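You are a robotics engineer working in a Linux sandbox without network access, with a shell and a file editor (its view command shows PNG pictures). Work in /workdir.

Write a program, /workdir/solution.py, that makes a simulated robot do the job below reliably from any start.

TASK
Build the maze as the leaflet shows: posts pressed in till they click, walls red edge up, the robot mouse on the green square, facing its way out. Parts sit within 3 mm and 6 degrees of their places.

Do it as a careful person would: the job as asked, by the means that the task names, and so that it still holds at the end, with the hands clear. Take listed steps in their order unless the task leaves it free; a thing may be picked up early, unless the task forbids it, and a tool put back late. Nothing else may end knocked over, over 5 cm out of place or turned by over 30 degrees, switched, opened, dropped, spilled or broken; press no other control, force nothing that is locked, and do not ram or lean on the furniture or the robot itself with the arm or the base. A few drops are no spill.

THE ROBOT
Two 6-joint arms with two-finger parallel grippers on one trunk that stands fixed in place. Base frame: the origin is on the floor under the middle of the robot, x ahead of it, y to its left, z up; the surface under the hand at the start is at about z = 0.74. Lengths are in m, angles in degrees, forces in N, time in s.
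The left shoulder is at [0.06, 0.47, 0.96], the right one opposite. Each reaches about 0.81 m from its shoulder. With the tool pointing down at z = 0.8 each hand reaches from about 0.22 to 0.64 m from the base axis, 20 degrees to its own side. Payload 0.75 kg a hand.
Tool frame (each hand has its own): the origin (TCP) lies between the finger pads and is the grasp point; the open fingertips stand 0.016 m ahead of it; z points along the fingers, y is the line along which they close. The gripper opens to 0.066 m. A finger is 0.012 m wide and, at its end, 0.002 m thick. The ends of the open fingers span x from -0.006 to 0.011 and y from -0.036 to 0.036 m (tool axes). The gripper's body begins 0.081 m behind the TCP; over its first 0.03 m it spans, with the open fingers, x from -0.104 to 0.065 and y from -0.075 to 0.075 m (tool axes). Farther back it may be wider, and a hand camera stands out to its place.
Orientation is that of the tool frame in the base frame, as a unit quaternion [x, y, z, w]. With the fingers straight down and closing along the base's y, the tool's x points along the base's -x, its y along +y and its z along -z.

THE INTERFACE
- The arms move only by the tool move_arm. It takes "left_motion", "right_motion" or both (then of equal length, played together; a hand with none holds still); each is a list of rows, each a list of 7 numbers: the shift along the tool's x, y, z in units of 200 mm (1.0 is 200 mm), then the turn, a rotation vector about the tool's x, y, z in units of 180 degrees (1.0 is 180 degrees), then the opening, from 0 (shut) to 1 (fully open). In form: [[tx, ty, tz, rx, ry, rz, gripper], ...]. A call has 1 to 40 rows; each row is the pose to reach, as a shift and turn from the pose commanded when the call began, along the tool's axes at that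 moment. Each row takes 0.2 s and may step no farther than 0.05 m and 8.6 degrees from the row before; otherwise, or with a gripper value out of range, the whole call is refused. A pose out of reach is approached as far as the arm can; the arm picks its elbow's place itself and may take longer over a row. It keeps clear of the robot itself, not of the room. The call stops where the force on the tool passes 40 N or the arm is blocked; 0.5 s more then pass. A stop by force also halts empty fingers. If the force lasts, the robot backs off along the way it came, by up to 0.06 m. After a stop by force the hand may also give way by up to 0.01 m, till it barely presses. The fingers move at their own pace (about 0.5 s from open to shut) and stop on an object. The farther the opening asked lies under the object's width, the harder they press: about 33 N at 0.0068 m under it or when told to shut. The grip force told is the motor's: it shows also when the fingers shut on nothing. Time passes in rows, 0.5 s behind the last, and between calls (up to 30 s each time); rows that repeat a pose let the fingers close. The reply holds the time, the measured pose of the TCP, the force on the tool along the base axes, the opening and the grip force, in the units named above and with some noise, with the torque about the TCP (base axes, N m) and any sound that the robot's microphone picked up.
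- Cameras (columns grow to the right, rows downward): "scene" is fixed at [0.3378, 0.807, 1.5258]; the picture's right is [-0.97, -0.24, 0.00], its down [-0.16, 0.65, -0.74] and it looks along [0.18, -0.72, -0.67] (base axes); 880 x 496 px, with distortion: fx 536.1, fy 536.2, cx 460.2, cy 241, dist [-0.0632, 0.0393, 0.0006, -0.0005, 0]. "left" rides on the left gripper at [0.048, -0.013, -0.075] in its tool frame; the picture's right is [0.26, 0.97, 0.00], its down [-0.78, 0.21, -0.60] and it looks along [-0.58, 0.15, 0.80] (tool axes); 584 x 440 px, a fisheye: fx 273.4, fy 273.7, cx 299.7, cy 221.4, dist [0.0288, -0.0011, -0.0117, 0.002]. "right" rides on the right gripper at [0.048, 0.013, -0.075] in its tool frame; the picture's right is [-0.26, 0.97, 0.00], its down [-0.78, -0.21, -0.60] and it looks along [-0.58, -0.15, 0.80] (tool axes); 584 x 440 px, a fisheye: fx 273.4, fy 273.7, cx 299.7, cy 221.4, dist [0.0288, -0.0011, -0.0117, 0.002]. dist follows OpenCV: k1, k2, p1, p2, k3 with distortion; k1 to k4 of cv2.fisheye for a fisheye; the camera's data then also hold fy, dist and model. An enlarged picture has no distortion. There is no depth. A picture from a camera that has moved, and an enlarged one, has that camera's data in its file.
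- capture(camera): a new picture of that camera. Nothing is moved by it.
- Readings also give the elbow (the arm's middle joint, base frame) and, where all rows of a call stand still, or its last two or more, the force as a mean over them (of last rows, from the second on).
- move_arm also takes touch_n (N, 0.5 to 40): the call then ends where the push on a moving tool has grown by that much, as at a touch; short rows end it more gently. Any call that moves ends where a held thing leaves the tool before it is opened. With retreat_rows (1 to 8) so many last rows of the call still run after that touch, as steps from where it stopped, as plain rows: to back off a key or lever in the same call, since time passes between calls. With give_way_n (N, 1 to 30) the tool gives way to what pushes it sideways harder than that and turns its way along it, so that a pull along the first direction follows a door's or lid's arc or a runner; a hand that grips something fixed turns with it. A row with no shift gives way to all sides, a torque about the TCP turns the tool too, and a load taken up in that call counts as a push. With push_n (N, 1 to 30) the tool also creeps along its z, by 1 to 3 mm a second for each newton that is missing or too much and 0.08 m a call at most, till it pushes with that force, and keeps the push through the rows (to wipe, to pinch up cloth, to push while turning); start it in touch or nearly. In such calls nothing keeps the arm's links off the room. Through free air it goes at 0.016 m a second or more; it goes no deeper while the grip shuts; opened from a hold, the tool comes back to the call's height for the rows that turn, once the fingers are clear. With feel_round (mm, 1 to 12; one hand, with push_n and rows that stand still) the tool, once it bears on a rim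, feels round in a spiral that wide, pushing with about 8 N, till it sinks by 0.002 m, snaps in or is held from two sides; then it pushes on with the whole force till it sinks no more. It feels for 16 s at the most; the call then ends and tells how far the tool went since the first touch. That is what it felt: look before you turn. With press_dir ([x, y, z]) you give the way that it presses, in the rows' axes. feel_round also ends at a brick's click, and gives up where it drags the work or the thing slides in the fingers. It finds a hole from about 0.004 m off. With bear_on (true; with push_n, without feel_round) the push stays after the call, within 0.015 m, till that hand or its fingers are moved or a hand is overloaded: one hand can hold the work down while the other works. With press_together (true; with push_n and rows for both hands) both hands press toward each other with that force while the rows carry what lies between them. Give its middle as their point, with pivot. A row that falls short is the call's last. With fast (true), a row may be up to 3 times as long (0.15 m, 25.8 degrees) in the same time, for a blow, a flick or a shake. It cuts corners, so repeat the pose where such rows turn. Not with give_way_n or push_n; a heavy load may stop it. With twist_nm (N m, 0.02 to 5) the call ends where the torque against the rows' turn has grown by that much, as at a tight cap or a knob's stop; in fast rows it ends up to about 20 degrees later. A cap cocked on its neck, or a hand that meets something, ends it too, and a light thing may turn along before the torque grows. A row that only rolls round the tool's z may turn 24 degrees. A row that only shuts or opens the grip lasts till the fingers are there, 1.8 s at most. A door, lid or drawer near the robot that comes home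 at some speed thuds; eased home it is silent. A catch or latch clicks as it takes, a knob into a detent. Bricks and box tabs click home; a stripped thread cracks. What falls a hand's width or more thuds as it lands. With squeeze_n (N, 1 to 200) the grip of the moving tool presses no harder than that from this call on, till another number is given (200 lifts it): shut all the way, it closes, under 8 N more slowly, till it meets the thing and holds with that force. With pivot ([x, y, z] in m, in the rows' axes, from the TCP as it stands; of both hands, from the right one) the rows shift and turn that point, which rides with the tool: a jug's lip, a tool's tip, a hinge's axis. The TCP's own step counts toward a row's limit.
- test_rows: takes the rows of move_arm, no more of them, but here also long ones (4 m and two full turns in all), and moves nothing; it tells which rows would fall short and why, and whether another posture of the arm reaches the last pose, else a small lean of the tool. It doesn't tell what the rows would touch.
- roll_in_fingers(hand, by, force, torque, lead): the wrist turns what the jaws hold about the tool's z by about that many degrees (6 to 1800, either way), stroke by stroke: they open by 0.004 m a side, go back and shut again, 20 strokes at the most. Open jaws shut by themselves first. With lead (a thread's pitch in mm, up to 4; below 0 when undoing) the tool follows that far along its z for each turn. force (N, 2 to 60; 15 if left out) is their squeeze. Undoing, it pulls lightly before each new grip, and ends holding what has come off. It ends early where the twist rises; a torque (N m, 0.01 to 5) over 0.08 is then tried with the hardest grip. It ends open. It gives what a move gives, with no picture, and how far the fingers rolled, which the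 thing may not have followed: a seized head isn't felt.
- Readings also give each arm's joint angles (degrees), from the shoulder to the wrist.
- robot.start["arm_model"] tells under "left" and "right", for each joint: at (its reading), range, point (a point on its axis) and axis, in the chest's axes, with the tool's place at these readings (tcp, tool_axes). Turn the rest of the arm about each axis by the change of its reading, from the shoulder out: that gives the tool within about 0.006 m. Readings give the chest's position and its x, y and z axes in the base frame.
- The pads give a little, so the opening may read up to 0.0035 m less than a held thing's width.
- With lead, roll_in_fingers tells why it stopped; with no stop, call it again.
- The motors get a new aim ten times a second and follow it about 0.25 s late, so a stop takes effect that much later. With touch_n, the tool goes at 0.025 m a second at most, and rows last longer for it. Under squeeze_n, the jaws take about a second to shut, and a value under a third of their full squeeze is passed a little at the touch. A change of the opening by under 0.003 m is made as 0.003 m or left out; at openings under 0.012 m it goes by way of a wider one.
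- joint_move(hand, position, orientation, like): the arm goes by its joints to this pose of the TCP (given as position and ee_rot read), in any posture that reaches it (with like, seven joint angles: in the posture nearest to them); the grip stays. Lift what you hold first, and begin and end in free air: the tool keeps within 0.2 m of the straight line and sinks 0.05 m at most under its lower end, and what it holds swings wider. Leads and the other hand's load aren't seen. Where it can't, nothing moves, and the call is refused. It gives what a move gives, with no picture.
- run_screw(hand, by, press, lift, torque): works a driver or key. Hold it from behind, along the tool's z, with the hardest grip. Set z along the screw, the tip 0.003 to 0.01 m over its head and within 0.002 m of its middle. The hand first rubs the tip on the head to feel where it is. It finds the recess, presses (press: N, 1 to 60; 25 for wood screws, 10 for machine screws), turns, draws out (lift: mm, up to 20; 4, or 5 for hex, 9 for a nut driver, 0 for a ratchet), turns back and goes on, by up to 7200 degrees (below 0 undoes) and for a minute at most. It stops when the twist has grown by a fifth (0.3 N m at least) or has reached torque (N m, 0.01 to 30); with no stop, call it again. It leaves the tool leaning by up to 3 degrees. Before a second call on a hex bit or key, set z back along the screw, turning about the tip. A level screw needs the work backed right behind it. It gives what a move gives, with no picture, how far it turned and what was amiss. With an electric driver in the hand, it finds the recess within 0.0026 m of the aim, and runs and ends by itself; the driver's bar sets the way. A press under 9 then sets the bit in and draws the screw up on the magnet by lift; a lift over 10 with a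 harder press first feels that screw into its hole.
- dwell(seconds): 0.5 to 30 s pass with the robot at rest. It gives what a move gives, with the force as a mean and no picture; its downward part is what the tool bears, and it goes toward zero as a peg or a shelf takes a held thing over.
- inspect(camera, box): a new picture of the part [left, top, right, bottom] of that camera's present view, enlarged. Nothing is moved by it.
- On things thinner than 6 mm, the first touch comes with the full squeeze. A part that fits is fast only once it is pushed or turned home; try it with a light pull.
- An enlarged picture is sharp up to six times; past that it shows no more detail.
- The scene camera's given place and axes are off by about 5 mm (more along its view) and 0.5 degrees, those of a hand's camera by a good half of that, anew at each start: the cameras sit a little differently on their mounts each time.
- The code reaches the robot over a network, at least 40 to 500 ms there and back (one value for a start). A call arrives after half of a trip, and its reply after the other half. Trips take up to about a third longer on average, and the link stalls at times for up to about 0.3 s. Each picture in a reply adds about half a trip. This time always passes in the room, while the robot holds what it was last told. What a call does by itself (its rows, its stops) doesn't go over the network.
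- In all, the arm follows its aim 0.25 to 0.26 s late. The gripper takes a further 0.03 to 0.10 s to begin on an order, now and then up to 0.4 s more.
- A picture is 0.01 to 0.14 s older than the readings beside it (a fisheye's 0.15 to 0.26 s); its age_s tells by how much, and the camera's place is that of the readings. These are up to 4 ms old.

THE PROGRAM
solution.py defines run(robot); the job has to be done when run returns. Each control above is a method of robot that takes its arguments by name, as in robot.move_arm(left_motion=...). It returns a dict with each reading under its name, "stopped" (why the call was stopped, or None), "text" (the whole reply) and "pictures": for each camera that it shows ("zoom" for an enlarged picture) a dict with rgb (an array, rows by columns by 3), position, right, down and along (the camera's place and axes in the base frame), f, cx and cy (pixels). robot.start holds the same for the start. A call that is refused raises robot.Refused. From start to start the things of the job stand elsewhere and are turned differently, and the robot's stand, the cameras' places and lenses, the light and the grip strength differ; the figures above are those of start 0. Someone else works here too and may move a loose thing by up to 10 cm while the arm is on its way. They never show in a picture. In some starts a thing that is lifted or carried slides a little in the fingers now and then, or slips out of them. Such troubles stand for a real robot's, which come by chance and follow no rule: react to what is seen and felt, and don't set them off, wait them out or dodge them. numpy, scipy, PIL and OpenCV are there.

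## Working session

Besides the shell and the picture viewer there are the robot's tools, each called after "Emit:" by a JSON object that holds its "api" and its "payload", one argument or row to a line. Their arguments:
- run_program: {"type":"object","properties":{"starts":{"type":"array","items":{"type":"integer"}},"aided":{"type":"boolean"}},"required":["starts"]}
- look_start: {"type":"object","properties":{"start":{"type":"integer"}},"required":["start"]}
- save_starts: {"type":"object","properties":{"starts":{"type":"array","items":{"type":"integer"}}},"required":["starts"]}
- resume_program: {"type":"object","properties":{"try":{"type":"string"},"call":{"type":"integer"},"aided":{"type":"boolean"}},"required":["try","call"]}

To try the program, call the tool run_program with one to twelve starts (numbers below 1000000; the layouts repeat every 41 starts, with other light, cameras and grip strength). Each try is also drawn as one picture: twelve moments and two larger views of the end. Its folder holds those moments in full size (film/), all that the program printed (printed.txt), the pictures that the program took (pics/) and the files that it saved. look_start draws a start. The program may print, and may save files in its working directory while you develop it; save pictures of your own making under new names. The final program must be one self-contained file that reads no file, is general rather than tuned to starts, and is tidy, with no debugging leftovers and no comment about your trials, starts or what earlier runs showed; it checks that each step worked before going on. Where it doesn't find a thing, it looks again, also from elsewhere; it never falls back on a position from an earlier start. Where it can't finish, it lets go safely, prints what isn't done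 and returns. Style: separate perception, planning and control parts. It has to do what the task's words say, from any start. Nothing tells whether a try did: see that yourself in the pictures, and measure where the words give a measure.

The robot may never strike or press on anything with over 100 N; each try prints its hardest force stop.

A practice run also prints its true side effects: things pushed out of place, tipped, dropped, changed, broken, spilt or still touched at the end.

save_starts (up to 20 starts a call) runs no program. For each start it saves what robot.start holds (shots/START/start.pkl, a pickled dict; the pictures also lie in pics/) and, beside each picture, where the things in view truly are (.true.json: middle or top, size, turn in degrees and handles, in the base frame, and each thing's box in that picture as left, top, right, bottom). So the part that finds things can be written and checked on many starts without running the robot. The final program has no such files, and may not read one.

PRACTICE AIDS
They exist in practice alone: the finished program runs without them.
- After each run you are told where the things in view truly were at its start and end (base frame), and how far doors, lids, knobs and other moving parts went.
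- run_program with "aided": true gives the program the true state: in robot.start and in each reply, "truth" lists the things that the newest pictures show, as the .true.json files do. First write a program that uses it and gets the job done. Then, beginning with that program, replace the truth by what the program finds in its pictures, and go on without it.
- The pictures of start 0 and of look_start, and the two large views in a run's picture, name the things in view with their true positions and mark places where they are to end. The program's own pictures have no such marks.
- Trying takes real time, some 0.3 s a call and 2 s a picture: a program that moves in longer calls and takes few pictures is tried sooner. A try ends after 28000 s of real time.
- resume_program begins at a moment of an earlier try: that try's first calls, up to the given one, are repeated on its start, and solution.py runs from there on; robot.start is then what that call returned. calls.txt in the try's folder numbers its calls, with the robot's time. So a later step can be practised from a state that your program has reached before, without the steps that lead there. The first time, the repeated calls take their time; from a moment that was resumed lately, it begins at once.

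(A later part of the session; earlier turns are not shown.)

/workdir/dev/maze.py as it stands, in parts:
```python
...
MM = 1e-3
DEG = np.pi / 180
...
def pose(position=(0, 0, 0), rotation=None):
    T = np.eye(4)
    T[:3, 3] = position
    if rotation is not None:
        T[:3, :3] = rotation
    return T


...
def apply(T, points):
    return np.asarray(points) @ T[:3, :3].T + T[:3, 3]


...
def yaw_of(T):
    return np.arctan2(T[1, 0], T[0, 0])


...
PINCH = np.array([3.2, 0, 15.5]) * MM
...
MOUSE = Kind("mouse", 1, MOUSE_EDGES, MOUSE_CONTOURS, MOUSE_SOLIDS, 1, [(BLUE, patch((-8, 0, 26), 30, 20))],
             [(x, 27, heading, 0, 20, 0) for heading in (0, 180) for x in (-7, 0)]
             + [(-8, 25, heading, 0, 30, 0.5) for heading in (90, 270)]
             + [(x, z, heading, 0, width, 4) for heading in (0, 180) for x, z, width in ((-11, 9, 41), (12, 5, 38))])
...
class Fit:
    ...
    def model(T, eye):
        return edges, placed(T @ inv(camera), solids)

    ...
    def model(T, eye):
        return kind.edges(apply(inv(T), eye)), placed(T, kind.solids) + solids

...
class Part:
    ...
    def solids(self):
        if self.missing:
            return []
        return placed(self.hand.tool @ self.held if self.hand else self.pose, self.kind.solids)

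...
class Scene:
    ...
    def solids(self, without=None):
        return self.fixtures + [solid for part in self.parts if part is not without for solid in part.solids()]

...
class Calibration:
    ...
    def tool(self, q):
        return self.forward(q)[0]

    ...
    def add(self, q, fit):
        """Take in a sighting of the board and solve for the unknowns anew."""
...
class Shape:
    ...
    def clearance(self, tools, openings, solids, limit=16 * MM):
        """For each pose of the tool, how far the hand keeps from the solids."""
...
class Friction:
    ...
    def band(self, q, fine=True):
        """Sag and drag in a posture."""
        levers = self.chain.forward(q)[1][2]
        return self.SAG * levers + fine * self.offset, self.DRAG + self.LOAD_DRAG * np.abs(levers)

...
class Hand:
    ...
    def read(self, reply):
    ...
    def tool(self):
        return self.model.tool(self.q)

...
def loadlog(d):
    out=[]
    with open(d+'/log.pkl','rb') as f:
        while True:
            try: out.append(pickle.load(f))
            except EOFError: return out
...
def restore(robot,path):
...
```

```bash
cd /workdir && cat > dev/t1.py <<'E'
# t1.py DIR name: how the truth of a thing changes
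exec(open('/workdir/dev/ov.py').read())
d,name=sys.argv[1:3];n=-1;last=None
for r in loadlog(d):
    if r[0]=='keep': continue
    n+=1
    for t in r[2].get('truth',[]):
        if name in t['name']:
            c=np.array(t['centre'])
            if last is None or np.linalg.norm(c-last[0])>0.002: print(n,r[0],r[2].get('clock'),c,t['yaw'],t['tilt'],'last seen unmoved at',last and last[1])
            last=(c,n)
E
python3 dev/t1.py runs/063_start14 mouse; python3 dev/t1.py runs/063_start15 mouse; python3 dev/t1.py runs/062_start14 mouse; grep -n "TAKE mouse\|DRAG mouse" -A3 runs/06*_start1[45]/trace.txt runs/05*_start1[45]/trace.txt | grep "==\|locate" | cut -c1-220; cat dev/h2.py
```

```text
0 start 0.0 [0.77 0.26 0.76] -69.0 0 last seen unmoved at None
798 move_arm 1337.4 [0.85 0.29 0.76] -91.0 0 last seen unmoved at 797
0 start 0.0 [0.77 0.27 0.76] -62.0 0 last seen unmoved at None
699 move_arm 1012.1 [0.77 0.27 0.76] -62.0 0 last seen unmoved at 698
700 move_arm 1013.1 [0.77 0.27 0.77] -62.0 1 last seen unmoved at 699
701 move_arm 1014.8 [0.77 0.27 0.8 ] -62.0 1 last seen unmoved at 700
703 move_arm 1018.5 [0.9  0.28 0.76] -176.0 0 last seen unmoved at 702
0 start 0.0 [0.77 0.26 0.76] -69.0 0 last seen unmoved at None
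749 move_arm 1065.5 [0.78 0.25 0.76] -106.0 1 last seen unmoved at 748
750 move_arm 1066.5 [0.77 0.25 0.76] -106.0 1 last seen unmoved at 749
751 move_arm 1067.9 [0.77 0.25 0.8 ] -106.0 0 last seen unmoved at 750
753 move_arm 1075.4 [0.34 0.01 0.77] 180.0 0 last seen unmoved at 752
759 move_arm 1087.4 [ 0.35 -0.    0.76] 180.0 0 last seen unmoved at 758
760 move_arm 1088.2 [ 0.35 -0.    0.76] -180.0 0 last seen unmoved at 759
761 move_arm 1089.2 [ 0.35 -0.    0.76] -180.0 0 last seen unmoved at 760
772 move_arm 1105.0 [ 0.35 -0.    0.76] -179.0 0 last seen unmoved at 771
773 move_arm 1106.1 [0.34 0.   0.76] -179.0 2 last seen unmoved at 772
774 move_arm 1107.5 [0.34 0.01 0.79] -179.0 2 last seen unmoved at 773
776 move_arm 1114.7 [0.47 0.14 0.78] -89.0 5 last seen unmoved at 775
778 move_arm 1118.1 [0.46 0.14 0.78] -90.0 0 last seen unmoved at 777
784 move_arm 1134.8 [0.47 0.14 0.77] -90.0 1 last seen unmoved at 783
785 move_arm 1135.7 [0.47 0.14 0.77] -90.0 0 last seen unmoved at 784
786 move_arm 1136.5 [0.47 0.14 0.77] -90.0 0 last seen unmoved at 785
787 move_arm 1137.3 [0.47 0.13 0.77] -90.0 0 last seen unmoved at 786
runs/061_start15/trace.txt:1010:[885 p160] == TAKE mouse [207.24 272.53 -12.  ] l lean 30 hd -20 roll 30 J2 65 J4 5 J5 26 [-8.  0. 25.] skew 30.00 cost 12.73
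runs/061_start15/trace.txt-1013-[888 p161] locate mouse 168 213 [207.29 272.99 -11.98] moved [ 0.05  0.46  0.02  0.07  0.35 -0.96] TRUE d [-0.7 -0.7  0.2] dyaw -0.3 tilt 0/0.4
runs/061_start15/trace.txt:1024:[898 p161] == TAKE mouse [207.29 272.99 -11.98] l lean 35 hd -26 roll 30 J2 64 J4 20 J5 22 [-8.  0. 25.] skew 30.00 cost 18.58
runs/061_start15/trace.txt-1026-[900 p162] locate mouse 163 211 [208.41 274.36 -11.77] moved [ 1.11  1.38  0.21 -0.12 -0.02  0.06] TRUE d [-0.8 -0.1  0. ] dyaw -0.4 tilt 0/0.3
runs/061_start15/trace.txt:1037:[910 p162] == TAKE mouse [208.41 274.36 -11.77] l lean 50 hd -2 roll 0 J2 65 J4 -40 J5 19 [ 0.  0. 27.] skew 30.00 cost 22.51
runs/061_start15/trace.txt-1039-[912 p163] locate mouse 148 218 [211.76 276.01 -10.97] moved [ 3.36  1.64  0.8   0.37 -0.14  0.71] TRUE d [-1.1 -1.6 -0.8] dyaw -0.1 tilt 0/0.4
runs/061_start15/trace.txt:1063:[932 p167] == TAKE mouse [-209.76    1.24  -12.07] l lean 5 hd -105 roll -0 J2 49 J4 3 J5 59 [ 0.  0. 27.] skew 0.00 cost 0.64
runs/061_start15/trace.txt-1065-[934 p168] locate mouse 183 229 [-209.7     1.18  -13.13] moved [ 0.06 -0.05 -1.06  0.38 -0.13 -0.23] TRUE d [0.1 0.5 1.4] dyaw 0.3 tilt 0/0.8
runs/062_start14/trace.txt:819:[740 p135] == TAKE mouse [207.36 261.27 -12.  ] l lean 50 hd -16 roll 0 J2 68 J4 -1 J5 22 [-7.  0. 27.] skew 38.00 cost 28.41
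runs/062_start14/trace.txt-822-[744 p136] locate mouse 152 216 [208.93 262.1  -11.91] moved [ 1.58  0.83  0.09  0.09  0.18 -1.44] TRUE d [-1.4 -0.6  0.2] dyaw 0.1 tilt 0/0.2
runs/062_start14/trace.txt:846:[765 p140] == TAKE mouse [-210.97   -0.24  -12.24] l lean 5 hd -87 roll 0 J2 51 J4 4 J5 65 [ 0.  0. 27.] skew 0.00 cost 0.63
runs/062_start14/trace.txt-848-[767 p141] locate mouse 180 222 [-211.34    0.59  -12.8 ] moved [-0.38  0.83 -0.57  0.43  0.27 -0.07] TRUE d [0.3 0.1 1.1] dyaw -0.1 tilt 0/0.8
runs/063_start14/trace.txt:873:[795 p159] == TAKE mouse [207.4  261.35 -12.  ] l lean 50 hd -16 roll 0 J2 68 J4 -1 J5 22 [-7.  0. 27.] skew 38.00 cost 28.37
runs/063_start14/trace.txt-876-[799 p160] locate mouse 15 218 [244.38 279.48 -12.21] moved [36.98 18.13 -0.21  0.03 -0.05  5.11] TRUE d [41.3 10.8  0.5] dyaw -28.6 tilt 0/0.1
runs/063_start15/trace.txt:754:[688 p130] == TAKE mouse [207.51 272.31 -12.  ] l lean 30 hd -20 roll 30 J2 66 J4 6 J5 26 [-8.  0. 25.] skew 30.00 cost 13.03
runs/063_start15/trace.txt-757-[692 p131] locate mouse 168 209 [206.46 274.51 -13.42] moved [-1.05  2.2  -1.42  0.08  0.48 -0.61] TRUE d [ 0.1 -2.2  1.7] dyaw -0.3 tilt 0/0.5
runs/055_start14/trace.txt:197:[285 p93] == TAKE mouse [209.35 260.96 -12.  ] l lean 50 hd -16 roll 0 J2 68 J4 -1 J5 22 [-7.  0. 27.] skew 38.00 cost 31.87
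runs/055_start14/trace.txt-198-[287 p94] locate mouse 154 216 [209.4  261.01 -11.73] moved [ 0.05  0.04  0.27  0.22  0.17 -1.57] 
runs/058_start14/trace.txt:1387:[1172 p213] == TAKE mouse [207.5  261.25 -12.  ] l lean 50 hd -16 roll 0 J2 68 J4 -1 J5 22 [-7.  0. 27.] skew 38.00 cost 28.81
runs/058_start14/trace.txt-1390-[1175 p214] locate mouse 150 217 [209.2  262.67 -12.18] moved [ 1.71  1.42 -0.18  0.24  0.21 -1.5 ] TRUE d [-1.7 -1.1  0.4] dyaw 0.1 tilt 0/0.3
runs/058_start14/trace.txt:1411:[1192 p217] == TAKE mouse [-209.48    1.45  -12.24] l lean 5 hd 1 roll 0 J2 52 J4 -3 J5 68 [ 0.  0. 27.] skew 0.00 cost 0.69
runs/058_start14/trace.txt-1413-[1194 p218] locate mouse 186 209 [-210.15    1.66  -12.9 ] moved [-0.67  0.21 -0.66 -0.11  0.24  0.03] TRUE d [-0.5 -0.6  1.2] dyaw -0.5 tilt 0/0.6
exec(open('/workdir/dev/ov.py').read())
import sys
d=sys.argv[1];a,b=int(sys.argv[2]),int(sys.argv[3]);n=0
for name,kw,r in loadlog(d):
    if name in('keep','start'): continue
    n+=1
    if a<=n<=b:
        h='left' if 'left_motion' in kw else 'right' if 'right_motion' in kw else None
        if h: print(n,name,h,len(kw[h+'_motion']),'t',r['clock'],np.round(r[h+'_position'],3),'w',r[h+'_grip_width'],'F',r[h+'_finger_force'],r[h+'_force'],r['stopped'],r.get('heard'))
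        else: print(n,name,r.get('clock'))
```

```bash
cd /workdir && cat src/40_plan.py
```

```text
# ----------------------------------------------------------------------------
# Planning
# ----------------------------------------------------------------------------

RELAY_COST, HANDOVER_COST = 5.0, 9.0
GAP = 7 * MM
HOVER = 40 * MM
SKEWS = (0, 10, -10, 20, -20, 30, -30, 38, -38)


class Shape:
    """The room that a hand takes up, in its tool frame."""

    def __init__(self, side):
        tip, root = box((-2.5, 9), (0, 2.5), (16, 17)), box((-33, 35), (6.5, 28), (-58, -57))
        finger = np.where(np.arange(8)[:, None] % 2, tip.corners, root.corners)
        blocks = [(finger * [1, s, 1], s, (7, 2, 15)) for s in (1, -1)]
        blocks += [(slab(profile, ys), 0, counts) for profile, ys, counts in (
            ([(-22, -104), (-22, -72), (22, -104), (22, -72)], (-75, 75), (3, 9, 2)),
            ([(42, -82), (55, -69), (54, -94), (66, -81)], (-13 * side - 11, -13 * side + 11), (3, 3, 3)),
            ([(-111, -114), (-99, -91), (-50, -146), (-36, -122)], (-24, 24), (6, 4, 3)),
            ([(-35, -230), (-35, -104), (35, -230), (35, -104)], (-40, 40), (3, 3, 5)))]
        skins = [skin(corners, counts) for corners, _, counts in blocks]
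        self.blocks = [(Solid(corners), s) for corners, s, _ in blocks]
        self.points = np.vstack(skins)
        self.sides = np.concatenate([np.full(len(points), block[1]) for points, block in zip(skins, blocks)])
        self.margins = np.clip(0.05 * (PINCH[2] - self.points[:, 2]), 0, 6 * MM)

    def solids(self, tool, opening):
        return [solid.at(tool @ pose(side * opening / 2 * EY)) for solid, side in self.blocks]

    def clearance(self, tools, openings, solids, limit=16 * MM):
        """For each pose of the tool, how far the hand keeps from the solids."""
        spread = np.multiply.outer(np.broadcast_to(openings, len(tools)) / 2, self.sides)
        points = self.points @ tools[:, :3, :3].transpose(0, 2, 1) + tools[:, None, :3, 3]
        points += spread[..., None] * tools[:, None, :3, 1]
        gaps = distances(points.reshape(-1, 3), solids, limit).reshape(len(tools), len(self.points))
        return (gaps - self.margins).min(1)


class Place:
    """Where a part may be put.

    The part meets its seat when it is still entry above T.  Each stop is a
    pose, seen from T, in which it may be let go, with the cost of doing so.
    Where there is no seat, it has to be let go within the tolerance.
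    """

    def __init__(self, T, entry=0.0, stops=(), tolerance=10 * MM):
        self.pose, self.entry, self.tolerance = T, entry, tolerance
        self.stops = stops or [(np.eye(4), 0.0)]


def tilted(height, tilt, pivot):
    """A part raised by some millimetres and tilted by some degrees about a point on its axis."""
    return pose((height + pivot) * MM * EZ, rot(np.array(tilt) * DEG)) @ pose(-pivot * MM * EZ)


def hole(point, kind):
    """A peg slides in by itself once it is in the hole, a round one even if it leans."""
    stops = [(pose(1.5 * MM * EZ), 0.0), (pose(4 * MM * EZ), 1.5)]
    if kind is BEACON:
        stops += [(tilted(5.5, angle * EY, -7), 2 + (angle / 5) ** 2) for angle in (-10, -7, -4, 0, 4, 7, 10)]
    return Place(pose(point), kind.peg, stops)


def slots(T):
    """A wall slides home by itself, so it may be let go early, even a little tilted."""
    stops = [(pose(height * MM * EZ), height / 30) for height in (0, 10, 20, 28)]
    stops += [(tilted(31, angle * EX, 6), 1.5 + (angle / 6) ** 2) for angle in (-12, -10, -7, -4, 4, 7, 10, 12)]
    return Place(T, HEIGHT, stops)


class Options:
    """The cheapest way found so far to use each of a number of grasps."""

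    def __init__(self, count):
        self.costs = np.full(count, np.inf)
        self.tools, self.parts = np.zeros((count, 4, 4)), np.zeros((count, 4, 4))
        self.openings = np.zeros(count)

    def consider(self, hand, solids, own, T, tools, widths, openings, costs):
        """Weigh these poses of the tool, open and shut, for a part at T with its own solids."""
        def cheaper(index, costs):
            return index[costs < self.costs[index]], costs[costs < self.costs[index]]

        index, costs = cheaper(np.arange(len(costs)), costs)
        index, costs = cheaper(index, costs + effort(hand, tools[index], pose(HOVER * EZ) @ tools[index]))
        gaps = np.minimum(hand.shape.clearance(tools[index], openings[index], solids + own),
                          hand.shape.clearance(tools[index], widths[index], solids) + 1 * MM)
        index, costs = cheaper(index, costs + crowding(gaps))
        self.costs[index], self.parts[index] = costs, T
        self.tools[index], self.openings[index] = tools[index], openings[index]

    def shun(self, pinches):
        """Make the grasps dearer that pinch near these points."""
        for pinch in pinches:
            away = np.linalg.norm(self.tools[:, :3] @ np.r_[PINCH, 1] - pinch, axis=1)
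            self.costs += 6 * np.exp(-(away / (10 * MM)) ** 2)


def beyond(excess, scale):
    return (np.maximum(excess, 0) / scale) ** 2


def strain(hand, q):
    """How bad a posture is: near the end of a joint's range, or with a straight wrist."""
    lift, elbow, roll, bend, spin = np.degrees(q[..., 1:]).T
    fine = ((q > hand.low) & (q < hand.high)).all(-1) & (lift < 68.3) & (bend > 18) & (elbow < 150)
    cost = (beyond(lift - 50, 10) + beyond(lift - 64.5, 1) + beyond(40 - bend, 12) + beyond(bend - 105, 10)
            + (roll / 140) ** 4 + (spin / 150) ** 4)
    return np.where(fine, cost, np.inf)


def effort(hand, tools, approaches):
    """The strain of going from each approach to its pose of the tool."""
    if not len(tools):
        return np.zeros(0)
    q, before = hand.model.inverse(tools), hand.model.inverse(approaches)
    smooth = (np.abs(q - before) < 35 * DEG).all(1)
    return np.where(smooth, np.maximum(strain(hand, q), strain(hand, before)), np.inf)


def crowding(gaps):
    return np.where(gaps > 1.5 * MM, beyond(6 * MM - gaps, 2.5 * MM), np.inf)


def sight(tools):
    """A hand's camera sees a thing and its seat best when the hand leans forward a little."""
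    lean = np.degrees(np.arctan2(-tools[:, 2, 0], -tools[:, 2, 2]))
    return beyond(15 - lean, 25) + beyond(lean - 35, 25)


def ways_to_take(hand, kind, T, solids, skews=(0,)):
    """How the hand can pick up a part at T.

    A part that is free turns into the grip, so the hand may come askew.  One
    that lies is pinched a little above its middle, to keep off the floor.
    """
    options, lying = Options(len(kind.grasps)), abs(T[2, 2]) < 0.8
    own = placed(T, kind.solids)
    turns = [(axis, angle) for angle in skews for axis in range(1 + bool(angle))]
    gaps = (GAP, 4 * MM) if tilt_of(T) > 10 * DEG else (GAP,)
    for (axis, angle), twin, gap in itertools.product(turns, kind.twins, gaps):
        tools = T @ twin @ kind.grasps
        pinches = tools[:, :3, 3] + tools[:, :3, :3] @ PINCH + 2 * MM * lying * EZ
        about = unit(np.cross(tools[:, :3, 1], EZ)) if axis else np.tile(EZ, (len(tools), 1))
        tools[:, :3, :3] = Rotation.from_rotvec(about * angle * DEG).as_matrix() @ tools[:, :3, :3]
        tools[:, :3, 3] = pinches - tools[:, :3, :3] @ PINCH
        slant = abs(np.sin(angle * DEG))
        openings = np.minimum(kind.widths + 2 * gap + (16 if lying else 36) * MM * slant, FULL_OPENING)
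        fine = (tools[:, 2, 2] < -0.3) & (lying * axis * slant * kind.widths < 6 * MM)
        costs = np.where(fine, kind.risks + 0.5 * sight(tools) + (angle / 11) ** 2, np.inf)
        options.consider(hand, solids, own, T @ twin, tools, kind.widths, openings, costs)
    return options


def ways_to_put(hand, kind, place, solids, grasps, widths):
    """How the hand can put the part down, for each of the grasps."""
    options = Options(len(grasps))
    for (stop, cost), twin in itertools.product(place.stops, kind.twins):
        T = place.pose @ twin @ stop
        tools = T @ grasps
        costs = np.where(tools[:, 2, 2] < -0.3, cost + sight(tools), np.inf)
        options.consider(hand, solids, [], T, tools, widths, widths + 10 * MM, costs)
    return options


class Route:
    """The ways to get a part of some kind to its goal.

    No hand reaches both sides of the table, and few grasps suit both ends of
    a way, so the part may be set down at a relay or handed over in the air.
    """

    def __init__(self, hands, kind, goal, relays, meetings, solids):
        self.hands, self.kind, self.solids, self.meetings = hands, kind, solids, meetings
        self.places = [goal] + relays
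        puts = {hand: np.array([ways_to_put(hand, kind, place, solids, kind.grasps, kind.widths).costs
                                for place in self.places]) for hand in hands}
        takes = {hand: np.array([ways_to_take(hand, kind, place.pose, solids).costs for place in relays])
                 for hand in hands if relays}
        self.onward, self.attempts = np.r_[0, [np.inf] * len(relays)], np.zeros(len(self.places))
        for _ in range(3):
            self.values = {hand: (puts[hand] + self.onward[:, None]).min(0) for hand in hands}
            if relays:
                self.onward[1:] = RELAY_COST + np.min([takes[hand] + self.values[hand] for hand in hands], axis=(0, 2))

    def pick(self, choices):
        """The best of the choices, each a hand and its options: its cost, its number and the grasp's."""
        ranks = [(options.costs + self.values[hand], n) for n, (hand, options) in enumerate(choices)]
        best = min((costs.min(), n, costs.argmin()) for costs, n in ranks)
        if best[0] < 2 * HANDOVER_COST:
            return best
        trials = sorted((cost, n, k) for n, (_, options) in enumerate(choices)
                        for k, cost in enumerate(options.costs) if np.isfinite(cost))
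        for depth, count in ((1, 200), (2, 12)):
            for cost, n, k in trials[::max(1, len(trials) // count)]:
                cost += self.handover(choices[n][0], self.kind.grasps[k], self.kind.widths[k], depth, best[0] - cost)[0]
                best = min(best, (cost, n, k))
            if np.isfinite(best[0]):
                break
        return best

    def put(self, hand, grasp, width):
        """The best place for a part that is held: cost, place, the part's pose and the opening.

        Each attempt makes a place dearer, so that a way that fails is not tried for ever.
        """
        ways = [ways_to_put(hand, self.kind, place, self.solids, grasp[None], np.array([width]))
                for place in self.places]
        costs = np.array([way.costs[0] for way in ways]) + self.onward + self.attempts ** 2
        n = costs.argmin()
        self.attempts[n] += 1
        return costs[n], self.places[n], ways[n].parts[0], ways[n].openings[0]

    def handover(self, giver, grasp, width, depth, limit):
        """The best handover under a limit: cost, the part's pose, the taker's grasp and its width."""
        kind, taker, best = self.kind, giver.other, (np.inf, None, None, None)
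        grasps = (kind.twins[:, None] @ kind.grasps).reshape(-1, 4, 4)
        widths = np.tile(kind.widths, len(kind.twins))
        costs = np.tile(kind.risks + (self.values[taker] if depth == 1 else 0), len(kind.twins))
        index = np.flatnonzero((costs + HANDOVER_COST < limit) & (grasps[:, :3, 2] @ grasp[:3, 2] < 0.45))
        if not len(index):
            return best
        held = giver.shape.solids(grasp, width + 2 * GAP)
        costs = costs[index] + crowding(taker.shape.clearance(grasps[index], widths[index] + 2 * GAP, held))
        costs += crowding(taker.shape.clearance(grasps[index], widths[index] + 2 * GAP, kind.solids) + 2 * MM)
        back = pose(-HOVER * EZ)
        poses = self.meetings @ pose(-kind.middle)
        giving = effort(giver, poses @ grasp, poses @ grasp @ back)
        poses, giving = poses[np.isfinite(giving)], giving[np.isfinite(giving)]
        order = costs.argsort()[:np.isfinite(costs).sum()]
        for n in order[:12] if depth == 1 else order[::max(1, len(order) // 25)]:
            new, cost = grasps[index[n]], costs[n] + HANDOVER_COST
            limit = min(limit, best[0])
            if cost + giving.min(initial=np.inf) >= limit:
                break
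            if depth > 1:
                cost += self.handover(taker, new, widths[index[n]], depth - 1, limit - cost)[0]
            totals = cost + giving + effort(taker, poses @ new, poses @ new @ back)
            near = totals.argsort()[:min(30, (totals < limit).sum())]
            for hand, tools in ((giver, poses[near] @ grasp), (taker, poses[near] @ new)):
                totals[near] += crowding(hand.shape.clearance(tools, FULL_OPENING, self.solids, 40 * MM) - 25 * MM)
            if len(near) and totals[near].min() < limit:
                best = (totals[near].min(), poses[near[totals[near].argmin()]], new, widths[index[n]])
        return best


def meeting_poses(points):
    turns = Rotation.random(700, random_state=1).as_matrix()
    return np.array([pose(point, turn) for point in points for turn in turns])


def fingertip_poses(point, leans, rolls):
    """Poses of the tool with the shut fingertips on the point."""
    tools = np.array([tool_pose((0, 0, 0), heading * DEG, lean * DEG, roll * DEG)
                      for heading in range(-120, 121, 15) for lean in leans for roll in rolls])
    tools[:, :3, 3] = point - tools[:, :3, :3] @ FINGERTIP
    return tools


def touching(hand, tools, solids):
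    """The cost of each of these poses for a shut hand."""
    costs = effort(hand, tools, pose(HOVER * EZ) @ tools)
    index = np.flatnonzero(np.isfinite(costs))
    costs[index] += crowding(hand.shape.clearance(pose(5 * MM * EZ) @ tools[index], 0.0, solids))
    return costs


def way_to_press(hands, point, solids):
    """The hand, and its pose with the shut fingertips on the point."""
    tools = fingertip_poses(point, range(10, 61, 5), [0])
    costs = np.array([touching(hand, tools, solids) + sight(tools) for hand in hands])
    n, k = np.unravel_index(costs.argmin(), costs.shape)
    if not np.isfinite(costs[n, k]):
        raise Trouble("no hand can press there")
    return hands[n], tools[k]


def top_of(kind, T):
    """The point of a part's surface that lies above its middle."""
    column = apply(T, kind.middle) + np.outer(np.arange(50, -5, -0.5) * MM, EZ)
    return column[(distances(column, [kind.hull.at(T)], 1 * MM) <= 0).argmax()]


def way_to_drag(hands, kind, T, solids):
    """How to drag a part by its top to where it can be picked up: cost, hand, its pose and the shift."""
    standing = [solid for solid in solids if solid.high[2] > 1 * MM]
    points, tools = apply(T, kind.points), fingertip_poses(top_of(kind, T), range(0, 61, 10), (-20, 0, 20))
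    room, best = distances(points, standing, 30 * MM).min(), (np.inf, None, None, None)
    for angle in np.arange(0, 360, 20) * DEG:
        costs = np.array([touching(hand, tools, solids) for hand in hands])
        for length in np.arange(10, 81, 10) * MM:
            shift = length * rot(angle * EZ)[0]
            gap = distances(points + shift, standing, 30 * MM).min()
            if gap < min(room, 2 * MM) - 1.5 * MM:
                break
            ends = np.array([touching(hand, pose(shift) @ tools, solids) for hand in hands])
            costs = np.maximum(costs, ends)
            cost = costs.min() + length / (40 * MM) + beyond(10 * MM - gap, 5 * MM)
            if cost < best[0]:
                takes = [ways_to_take(hand, kind, pose(shift) @ T, solids, (0, 20, -20)) for hand in hands]
                cost += min(50 + 3 * ends.min() - length / (10 * MM), *(options.costs.min() for options in takes))
            if cost < best[0]:
                n, k = np.unravel_index(costs.argmin(), costs.shape)
                best = (cost, hands[n], tools[k], shift)
    return best


def way_to_see(hand, point, distance, solids, eyes):
    """A posture in which the hand's camera looks down on the point, and not from where the eyes were."""
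    headings = np.arange(-180, 180, 15) * DEG
    tools = np.array([tool_pose((0, 0, 0), angle, lean * DEG) for angle in headings for lean in range(-10, 51, 10)])
    rays = tools[:, :3, :3] @ rot(-12 * DEG * EY)[:, 2]
    tools[:, :3, 3] = point - distance * rays - tools[:, :3, :3] @ hand.model.mount[:3, 3]
    q = hand.model.inverse(tools)
    costs = np.nan_to_num(strain(hand, q) + 0.3 * np.abs(q - hand.q).sum(1), nan=np.inf, posinf=np.inf)
    costs += 8 * (1 + rays[:, 2]) + crowding(hand.shape.clearance(tools, FULL_OPENING, solids, 30 * MM) - 15 * MM)
    costs += 8 * hidden(point - distance * rays, point + 3 * MM * EZ, solids)
    for eye in eyes:
        costs += 10 * np.exp(-(np.linalg.norm(rays - unit(point - eye), axis=1) / 0.45) ** 2)
    return q[costs.argmin()] if np.isfinite(costs.min()) else None


def straight_way(hand, start, goal, level):
    """Joint positions that keep the tool on a straight line, but not below a level."""
    def bent(q, point):
        for _ in range(4):
            T, J = hand.model.forward(q)
            A = J[:3, :3]
            q = q + np.r_[np.linalg.solve(A.T @ A + 1e-4 * np.eye(3), A.T @ (point - T[:3, 3])), 0, 0, 0]
        return q

    a, b = hand.model.tool(start), hand.model.tool(goal)
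    count = 2 + int(max(apart(a, b)[0] / 0.045, np.abs(goal - start).max() / (12 * DEG)))
    points = np.linspace(a[:3, 3], b[:3, 3], count)
    way = [bent(q, np.r_[x, y, max(z, level)]) for q, (x, y, z) in zip(np.linspace(start, goal, count), points)]
    return way[int(a[2, 3] >= level):count - int(b[2, 3] >= level)] + [goal]


def way_there(hand, goal, solids, load):
    """The lowest way to the goal on which the hand and its load keep clear of everything."""
    best = (-np.inf, None)
    pace = np.array([1.5, 1.5, 2, 4, 4, 6]) * DEG
    for via, level in itertools.product(([], [hand.home]), np.array([0, 60, 80, 95, 110, 130, 160, 200]) * MM):
        stations = [hand.q] + via + [goal]
        way = [q for a, b in zip(stations, stations[1:]) for q in straight_way(hand, a, b, level)]
        path = [np.linspace(a, b, 2 + int(np.abs((b - a) / pace).max())) for a, b in zip([hand.q] + way, way)]
        tools = np.array([hand.model.tool(q) for q in np.vstack(path)])
        gaps = hand.shape.clearance(tools, hand.opening, solids, 30 * MM)
        if load is not None:
            points = load @ tools[:, :3, :3].transpose(0, 2, 1) + tools[:, None, :3, 3]
            gaps = np.minimum(gaps, distances(points.reshape(-1, 3), solids, 30 * MM).reshape(len(tools), -1).min(1))
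        covered = np.r_[0, np.cumsum(np.linalg.norm(np.diff(tools[:, :3, 3], axis=0), axis=1))]
        needed = np.minimum(gaps[0] + 0.2 * covered, gaps[-1] + 0.2 * (covered[-1] - covered)) - 2 * MM
        spare = (gaps - np.minimum(needed, 20 * MM)).min()
        if spare > best[0]:
            best = (spare, way)
        if spare >= 0:
            break
    trace('  way', hand.name, level / MM, len(via), best[0] / MM, len(best[1]))  # dbg
    if best[0] < -8 * MM:
        raise Trouble(f"the {hand.name} hand has no free way")
    return best[1]
```

```bash
cd /workdir && python3 dev/h2.py runs/063_start14 795 803; python3 dev/h2.py runs/063_start15 697 704;  sed -n 873,878p runs/063_start14/trace.txt | cut -c1-150; grep -h "TAKE mouse" runs/05[5-9]*/trace.txt runs/06*/trace.txt | grep -v "\[-2[01]" | sed 's/.*TAKE mouse//' | sort -k14 | awk '{print}' | cut -c1-130 | awk '!s[int($2/4)"_"int($3/4)"_"$6]++' | head -50; tail -n +1 runs/063_start14/calls.txt | sed -n 795,800p | cut -c1-300
```

```text
795 inspect None
796 move_arm right 20 t 1331.2 [ 0.42 -0.41  1.02] w 0.0656 F 0.1 [8.4, 2.2, 2.1] None None
797 joint_move 1332.0
798 move_arm left 24 t 1337.4 [0.75 0.28 0.8 ] w 0.0564 F 0.1 [-18.1, 5.4, 3.5] None None
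799 inspect None
800 dwell 1340.9
801 move_arm left 2 t 1341.9 [0.75 0.27 0.8 ] w 0.0564 F 0.1 [-10.3, 2.3, -0.6] None None
802 move_arm left 2 t 1343.0 [0.75 0.27 0.81] w 0.0564 F 0.0 [-1.3, 0.6, -4.2] None None
803 move_arm left 3 t 1344.3 [0.75 0.27 0.86] w 0.0564 F 0.0 [1.3, -0.2, -4.9] None None
697 move_arm left 1 t 1009.6 [0.75 0.27 0.78] w 0.062 F 0.0 [-16.9, 5.2, 3.8] None None
698 move_arm left 1 t 1010.4 [0.75 0.27 0.78] w 0.062 F 0.0 [-18.1, 5.4, 4.2] None None
699 move_arm left 2 t 1012.1 [0.75 0.27 0.78] w 0.0322 F 26.9 [-3.3, 1.7, 2.3] None None
700 move_arm left 2 t 1013.1 [0.75 0.27 0.79] w 0.0322 F 27.1 [-10.3, 1.3, -0.1] None None
701 move_arm left 6 t 1014.8 [0.75 0.27 0.83] w 0.0322 F 26.6 [12.0, -3.6, -5.8] None None
702 inspect None
703 move_arm left 31 t 1018.5 [0.73 0.26 0.87] w 0.0 F 20.3 [8.7, -2.6, 0.2] stopped in row 4 (left hand): the held thing left the tool; the commanded pose is now the measured one None
704 joint_move 1019.3
[795 p159] == TAKE mouse [207.4  261.35 -12.  ] l lean 50 hd -16 roll 0 J2 68 J4 -1 J5 22 [-7.  0. 27.] skew 38.00 cost 28.37
[795 p159]   way right 0.00 0 4.00 10
[797 p159]   way left 0.00 0 2.00 10
[799 p160] locate mouse 15 218 [244.38 279.48 -12.21] moved [36.98 18.13 -0.21  0.03 -0.05  5.11] TRUE d [41.3 10.8  0.5] dyaw -28.6 tilt 0/0.1
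[799 p160] TROUBLE the mouse is no longer there
[801 p160]    draw [ 1.2  -0.43  3.98] [-10.3   2.3  -0.6]
 [-88.94 137.51   0.36] l lean 5 hd 0 roll 0 J2 44 J4 -2 J5 58 [ 0.  0. 27.] skew 0.00 cost 0.63
 [208.41 274.36 -11.77] l lean 50 hd -2 roll 0 J2 65 J4 -40 J5 19 [ 0.  0. 27.] skew 30.00 cost 22.51
 [-90.08 133.     0.33] l lean 5 hd -0 roll 0 J2 44 J4 -5 J5 57 [ 0.  0. 27.] skew 0.00 cost 0.63
 [204.09 297.26 -11.15] l lean 55 hd 7 roll 0 J2 66 J4 -63 J5 26 [-7.  0. 27.] skew 20.00 cost 17.33
 [207.29 272.99 -11.98] l lean 35 hd -26 roll 30 J2 64 J4 20 J5 22 [-8.  0. 25.] skew 30.00 cost 18.58
 [ 44.32 406.79 -12.  ] l lean 5 hd -8 roll 0 J2 49 J4 -4 J5 60 [ 0.  0. 27.] skew 0.00 cost 0.62
 [ 43.05 413.07 -12.  ] l lean 5 hd 40 roll 0 J2 51 J4 -5 J5 67 [ 0.  0. 27.] skew 0.00 cost 0.65
 [ 82.7  385.33 -12.  ] l lean 10 hd -13 roll 0 J2 52 J4 -1 J5 54 [ 0.  0. 27.] skew 0.00 cost 0.83
 [ 91.61 391.63 -12.  ] l lean 15 hd 26 roll 0 J2 53 J4 -9 J5 56 [ 0.  0. 27.] skew 0.00 cost 1.17
 [ 74.76 353.31 -12.  ] l lean 15 hd 37 roll 0 J2 56 J4 -18 J5 63 [ 0.  0. 27.] skew 0.00 cost 1.41
 [207.4  261.35 -12.  ] l lean 50 hd -16 roll 0 J2 68 J4 -1 J5 22 [-7.  0. 27.] skew 38.00 cost 28.37
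 [156.22 358.07 -12.  ] l lean 30 hd 3 roll 0 J2 58 J4 -10 J5 38 [ 0.  0. 27.] skew 0.00 cost 2.38
 [183.6  362.97 -12.  ] l lean 30 hd 6 roll 0 J2 64 J4 -13 J5 46 [-7.  0. 27.] skew 20.00 cost 6.39
 [129.   342.17 -12.  ] l lean 25 hd 11 roll 0 J2 58 J4 -16 J5 49 [ 0.  0. 27.] skew 0.00 cost 2.14
 [163.44 324.29 -12.  ] l lean 30 hd 7 roll 0 J2 62 J4 -17 J5 44 [ 0.  0. 27.] skew 0.00 cost 3.22
 [170.75 301.61 -12.  ] l lean 30 hd 1 roll 0 J2 64 J4 -17 J5 45 [-7.  0. 27.] skew 20.00 cost 6.37
 [ 68.52 227.87  19.75] l lean -31 hd -13 roll 0 J2 46 J4 -19 J5 23 [-11.   0.   9.] skew 10.00 cost 11.83
 [100.16 330.58 -12.  ] l lean 15 hd -1 roll 0 J2 55 J4 -4 J5 53 [ 0.  0. 27.] skew 0.00 cost 1.31
 [169.46 246.32 -12.  ] l lean 40 hd -38 roll 0 J2 63 J4 26 J5 32 [-8.  0. 25.] skew 0.00 cost 2.62
 [188.28 306.65 -12.  ] l lean 40 hd -34 roll 10 J2 63 J4 28 J5 32 [-8.  0. 25.] skew 10.00 cost 3.46
 [204.13 297.2  -12.  ] l lean 40 hd -31 roll 30 J2 65 J4 39 J5 26 [-8.  0. 25.] skew 30.00 cost 13.26
 [207.24 272.53 -12.  ] l lean 30 hd -20 roll 30 J2 65 J4 5 J5 26 [-8.  0. 25.] skew 30.00 cost 12.73
795 1321.9 s inspect
796 1331.2 s move_arm
797 1332.0 s joint_move
798 1337.4 s move_arm
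799 1337.5 s inspect
800 1340.9 s dwell
```

```bash
cd /workdir && cat > dev/t2.py <<'E'
exec(open('/workdir/dev/ov.py').read())
d='runs/063_start14';b=restore(None,d+'/state_795.pkl');h=b.hands[0];n=0
mouse=[p for p in b.scene.parts if p.kind is MOUSE][0];print(mouse.pose[:3,3]/MM,yaw_of(mouse.pose)/DEG)
for r in loadlog(d):
    if r[0] not in('keep','start'): n+=1
    if r[0]=='keep' and r[1]=='move' and n==798:
        name,before,q,batch=r[2][:4]
        for a in batch:
            sag,drag=h.friction.band(a,False);T=h.model.tool(a-sag)
            print(np.round((a-sag)/DEG),apply(T,PINCH)/MM,h.shape.clearance(T[None],0.0564,mouse.solids(),0.1)/MM)
        T=h.model.tool(q);print('end',q/DEG,apply(T,PINCH)/MM,h.shape.clearance(T[None],0.0564,mouse.solids(),0.1)/MM)
E
python3 dev/t2.py; ls runs/063_start14/film; cat runs/063_start14/printed.txt | head -5; ls runs/063_start14 | grep -v state_
```

```text
[207.4  261.35 -12.  ] 22.482065478252206
[ 11.  -2. 103.  -0.  68.   0.] [-122.82  399.06  243.13] [94.]
[ 11.   1. 102.  -0.  65.   1.] [-105.81  389.69  230.71] [94.]
[ 12.   4. 100.  -0.  62.   1.] [-89.15 382.52 220.04] [94.]
[12.  7. 98. -0. 60.  2.] [-73.03 375.15 208.64] [94.]
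[13. 11. 97. -0. 58.  2.] [-56.33 367.94 197.94] [94.]
[13. 14. 95. -0. 55.  2.] [-40.2  360.59 186.56] [94.]
[14. 17. 93. -0. 53.  3.] [-23.45 353.35 175.83] [94.]
[14. 20. 91. -1. 50.  3.] [ -7.32 346.03 164.49] [94.]
[14. 23. 88. -1. 48.  3.] [  9.48 338.76 153.74] [94.]
[14. 26. 86. -1. 45.  3.] [ 25.61 331.47 142.43] [94.]
[15. 29. 84. -1. 43.  4.] [ 42.47 324.18 131.67] [94.]
[15. 32. 81. -1. 40.  4.] [ 58.57 316.92 120.42] [94.]
[15. 36. 78. -1. 38.  4.] [ 75.52 309.61 109.66] [94.]
[15. 39. 75. -1. 35.  5.] [ 91.56 302.39  98.46] [90.46]
[16. 43. 72. -1. 33.  5.] [108.63 295.05  87.71] [77.67]
[16. 46. 69. -1. 31.  5.] [124.58 287.88  76.6 ] [66.38]
[16. 50. 65. -1. 28.  6.] [141.85 280.48  65.88] [55.58]
[16. 54. 60. -1. 26.  6.] [157.63 273.39  54.89] [44.58]
[16. 58. 55. -1. 23.  6.] [175.26 265.88  44.22] [31.83]
[16. 63. 50. -1. 21.  7.] [190.73 258.9   33.43] [17.25]
[16. 64. 49. -1. 22.  6.] [193.08 261.32  29.74] [12.54]
[16. 64. 49. -1. 22.  6.] [193.08 261.32  29.74] [12.54]
[16. 64. 49. -1. 22.  6.] [193.08 261.32  29.74] [12.54]
[16. 64. 49. -1. 22.  6.] [193.08 261.32  29.74] [12.54]
end [15.95 62.29 49.7  -1.43 21.14  6.59] [194.7  263.43  41.94] [17.81]
00_0s.png
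01_53s.png
02_113s.png
03_229s.png
04_369s.png
05_565s.png
06_783s.png
07_972s.png
08_1237s.png
09_1702s.png
10_2108s.png
11_2596s.png
beacon on the gold square: the right arm was held up: stopped in row 30 (right hand): the held thing left the tool; the commanded pose is now the measured one
beacon on the gold square: the beacon has slid in the fingers
beacon on the gold square: the beacon has slid in the fingers
beacon on the gold square: the beacon has slid in the fingers
beacon on the gold square: the beacon has slid in the fingers
calls.txt
film
film.png
log.pkl
pics
printed.txt
solution.py
trace.txt
```

```bash
cd /workdir && cat > dev/t3.py <<'E'
exec(open('/workdir/dev/ov.py').read())
for d in sorted(glob.glob('/workdir/runs/0[3-9]*')):
    try: lg=[r for r in loadlog(d) if r[0]!='keep']
    except Exception: continue
    if not lg or 'truth' not in lg[0][2]: continue
    start=[(t['name'],np.array(t['centre'])) for t in lg[0][2]['truth'] if t['name'].startswith(('maze wall','robot mouse','goal','maze post'))]
    gone=set();F=0
    for n,r in enumerate(lg):
        if 'left_position' in r[2]: P=np.array([r[2]['left_position'],r[2]['right_position']]);F=max(r[2]['left_finger_force'],r[2]['right_finger_force'])
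        tr=r[2].get('truth',[])
        if len([t for t in tr if t['name'].startswith(('maze wall','robot mouse','goal','maze post'))])<len(start): continue
        for i,(name,c) in enumerate(start):
            if i in gone: continue
            e=min([np.linalg.norm(t['centre']-c) for t in tr if t['name']==name]+[9])
            if e>0.004:
                gone.add(i)
                if F<5: print(d[14:],n,r[0],r[2].get('clock'),name,c,'moved %.0f'%(e*1000),'hand dist %.0f'%(np.linalg.norm(P-c,axis=1).min()*1000),len(lg))
E
python3 dev/t3.py; sed -n 1,12p runs/063_start14/printed.txt | cut -c1-150
```

```text
053_start3 8 move_arm 14.6 maze wall [ 0.76 -0.29  0.76] moved 10 hand dist 301 25
053_start5 8 move_arm 15.6 maze wall [ 0.75 -0.23  0.76] moved 66 hand dist 262 25
059_start13 477 inspect None maze wall [ 0.44 -0.26  0.76] moved 81 hand dist 300 710
059_start13 477 inspect None maze post [0.46 0.33 0.77] moved 243 hand dist 242 710
063_start13 428 inspect None maze wall [ 0.44 -0.26  0.76] moved 81 hand dist 296 738
063_start13 428 inspect None maze post [0.46 0.33 0.77] moved 243 hand dist 242 738
063_start14 798 move_arm 1337.4 robot mouse [0.77 0.26 0.76] moved 83 hand dist 48 1169
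beacon on the gold square: the right arm was held up: stopped in row 30 (right hand): the held thing left the tool; the commanded pose is now the meas
beacon on the gold square: the beacon has slid in the fingers
beacon on the gold square: the beacon has slid in the fingers
beacon on the gold square: the beacon has slid in the fingers
beacon on the gold square: the beacon has slid in the fingers
beacon on the gold square: the beacon has slid in the fingers
beacon on the gold square: the beacon has slid in the fingers
mouse on the green square: the mouse is no longer there
mouse on the green square: no hand gets at the mouse
mouse on the green square: no hand gets at the mouse
mouse on the green square: no hand gets at the mouse
mouse on the green square: no hand gets at the mouse
```

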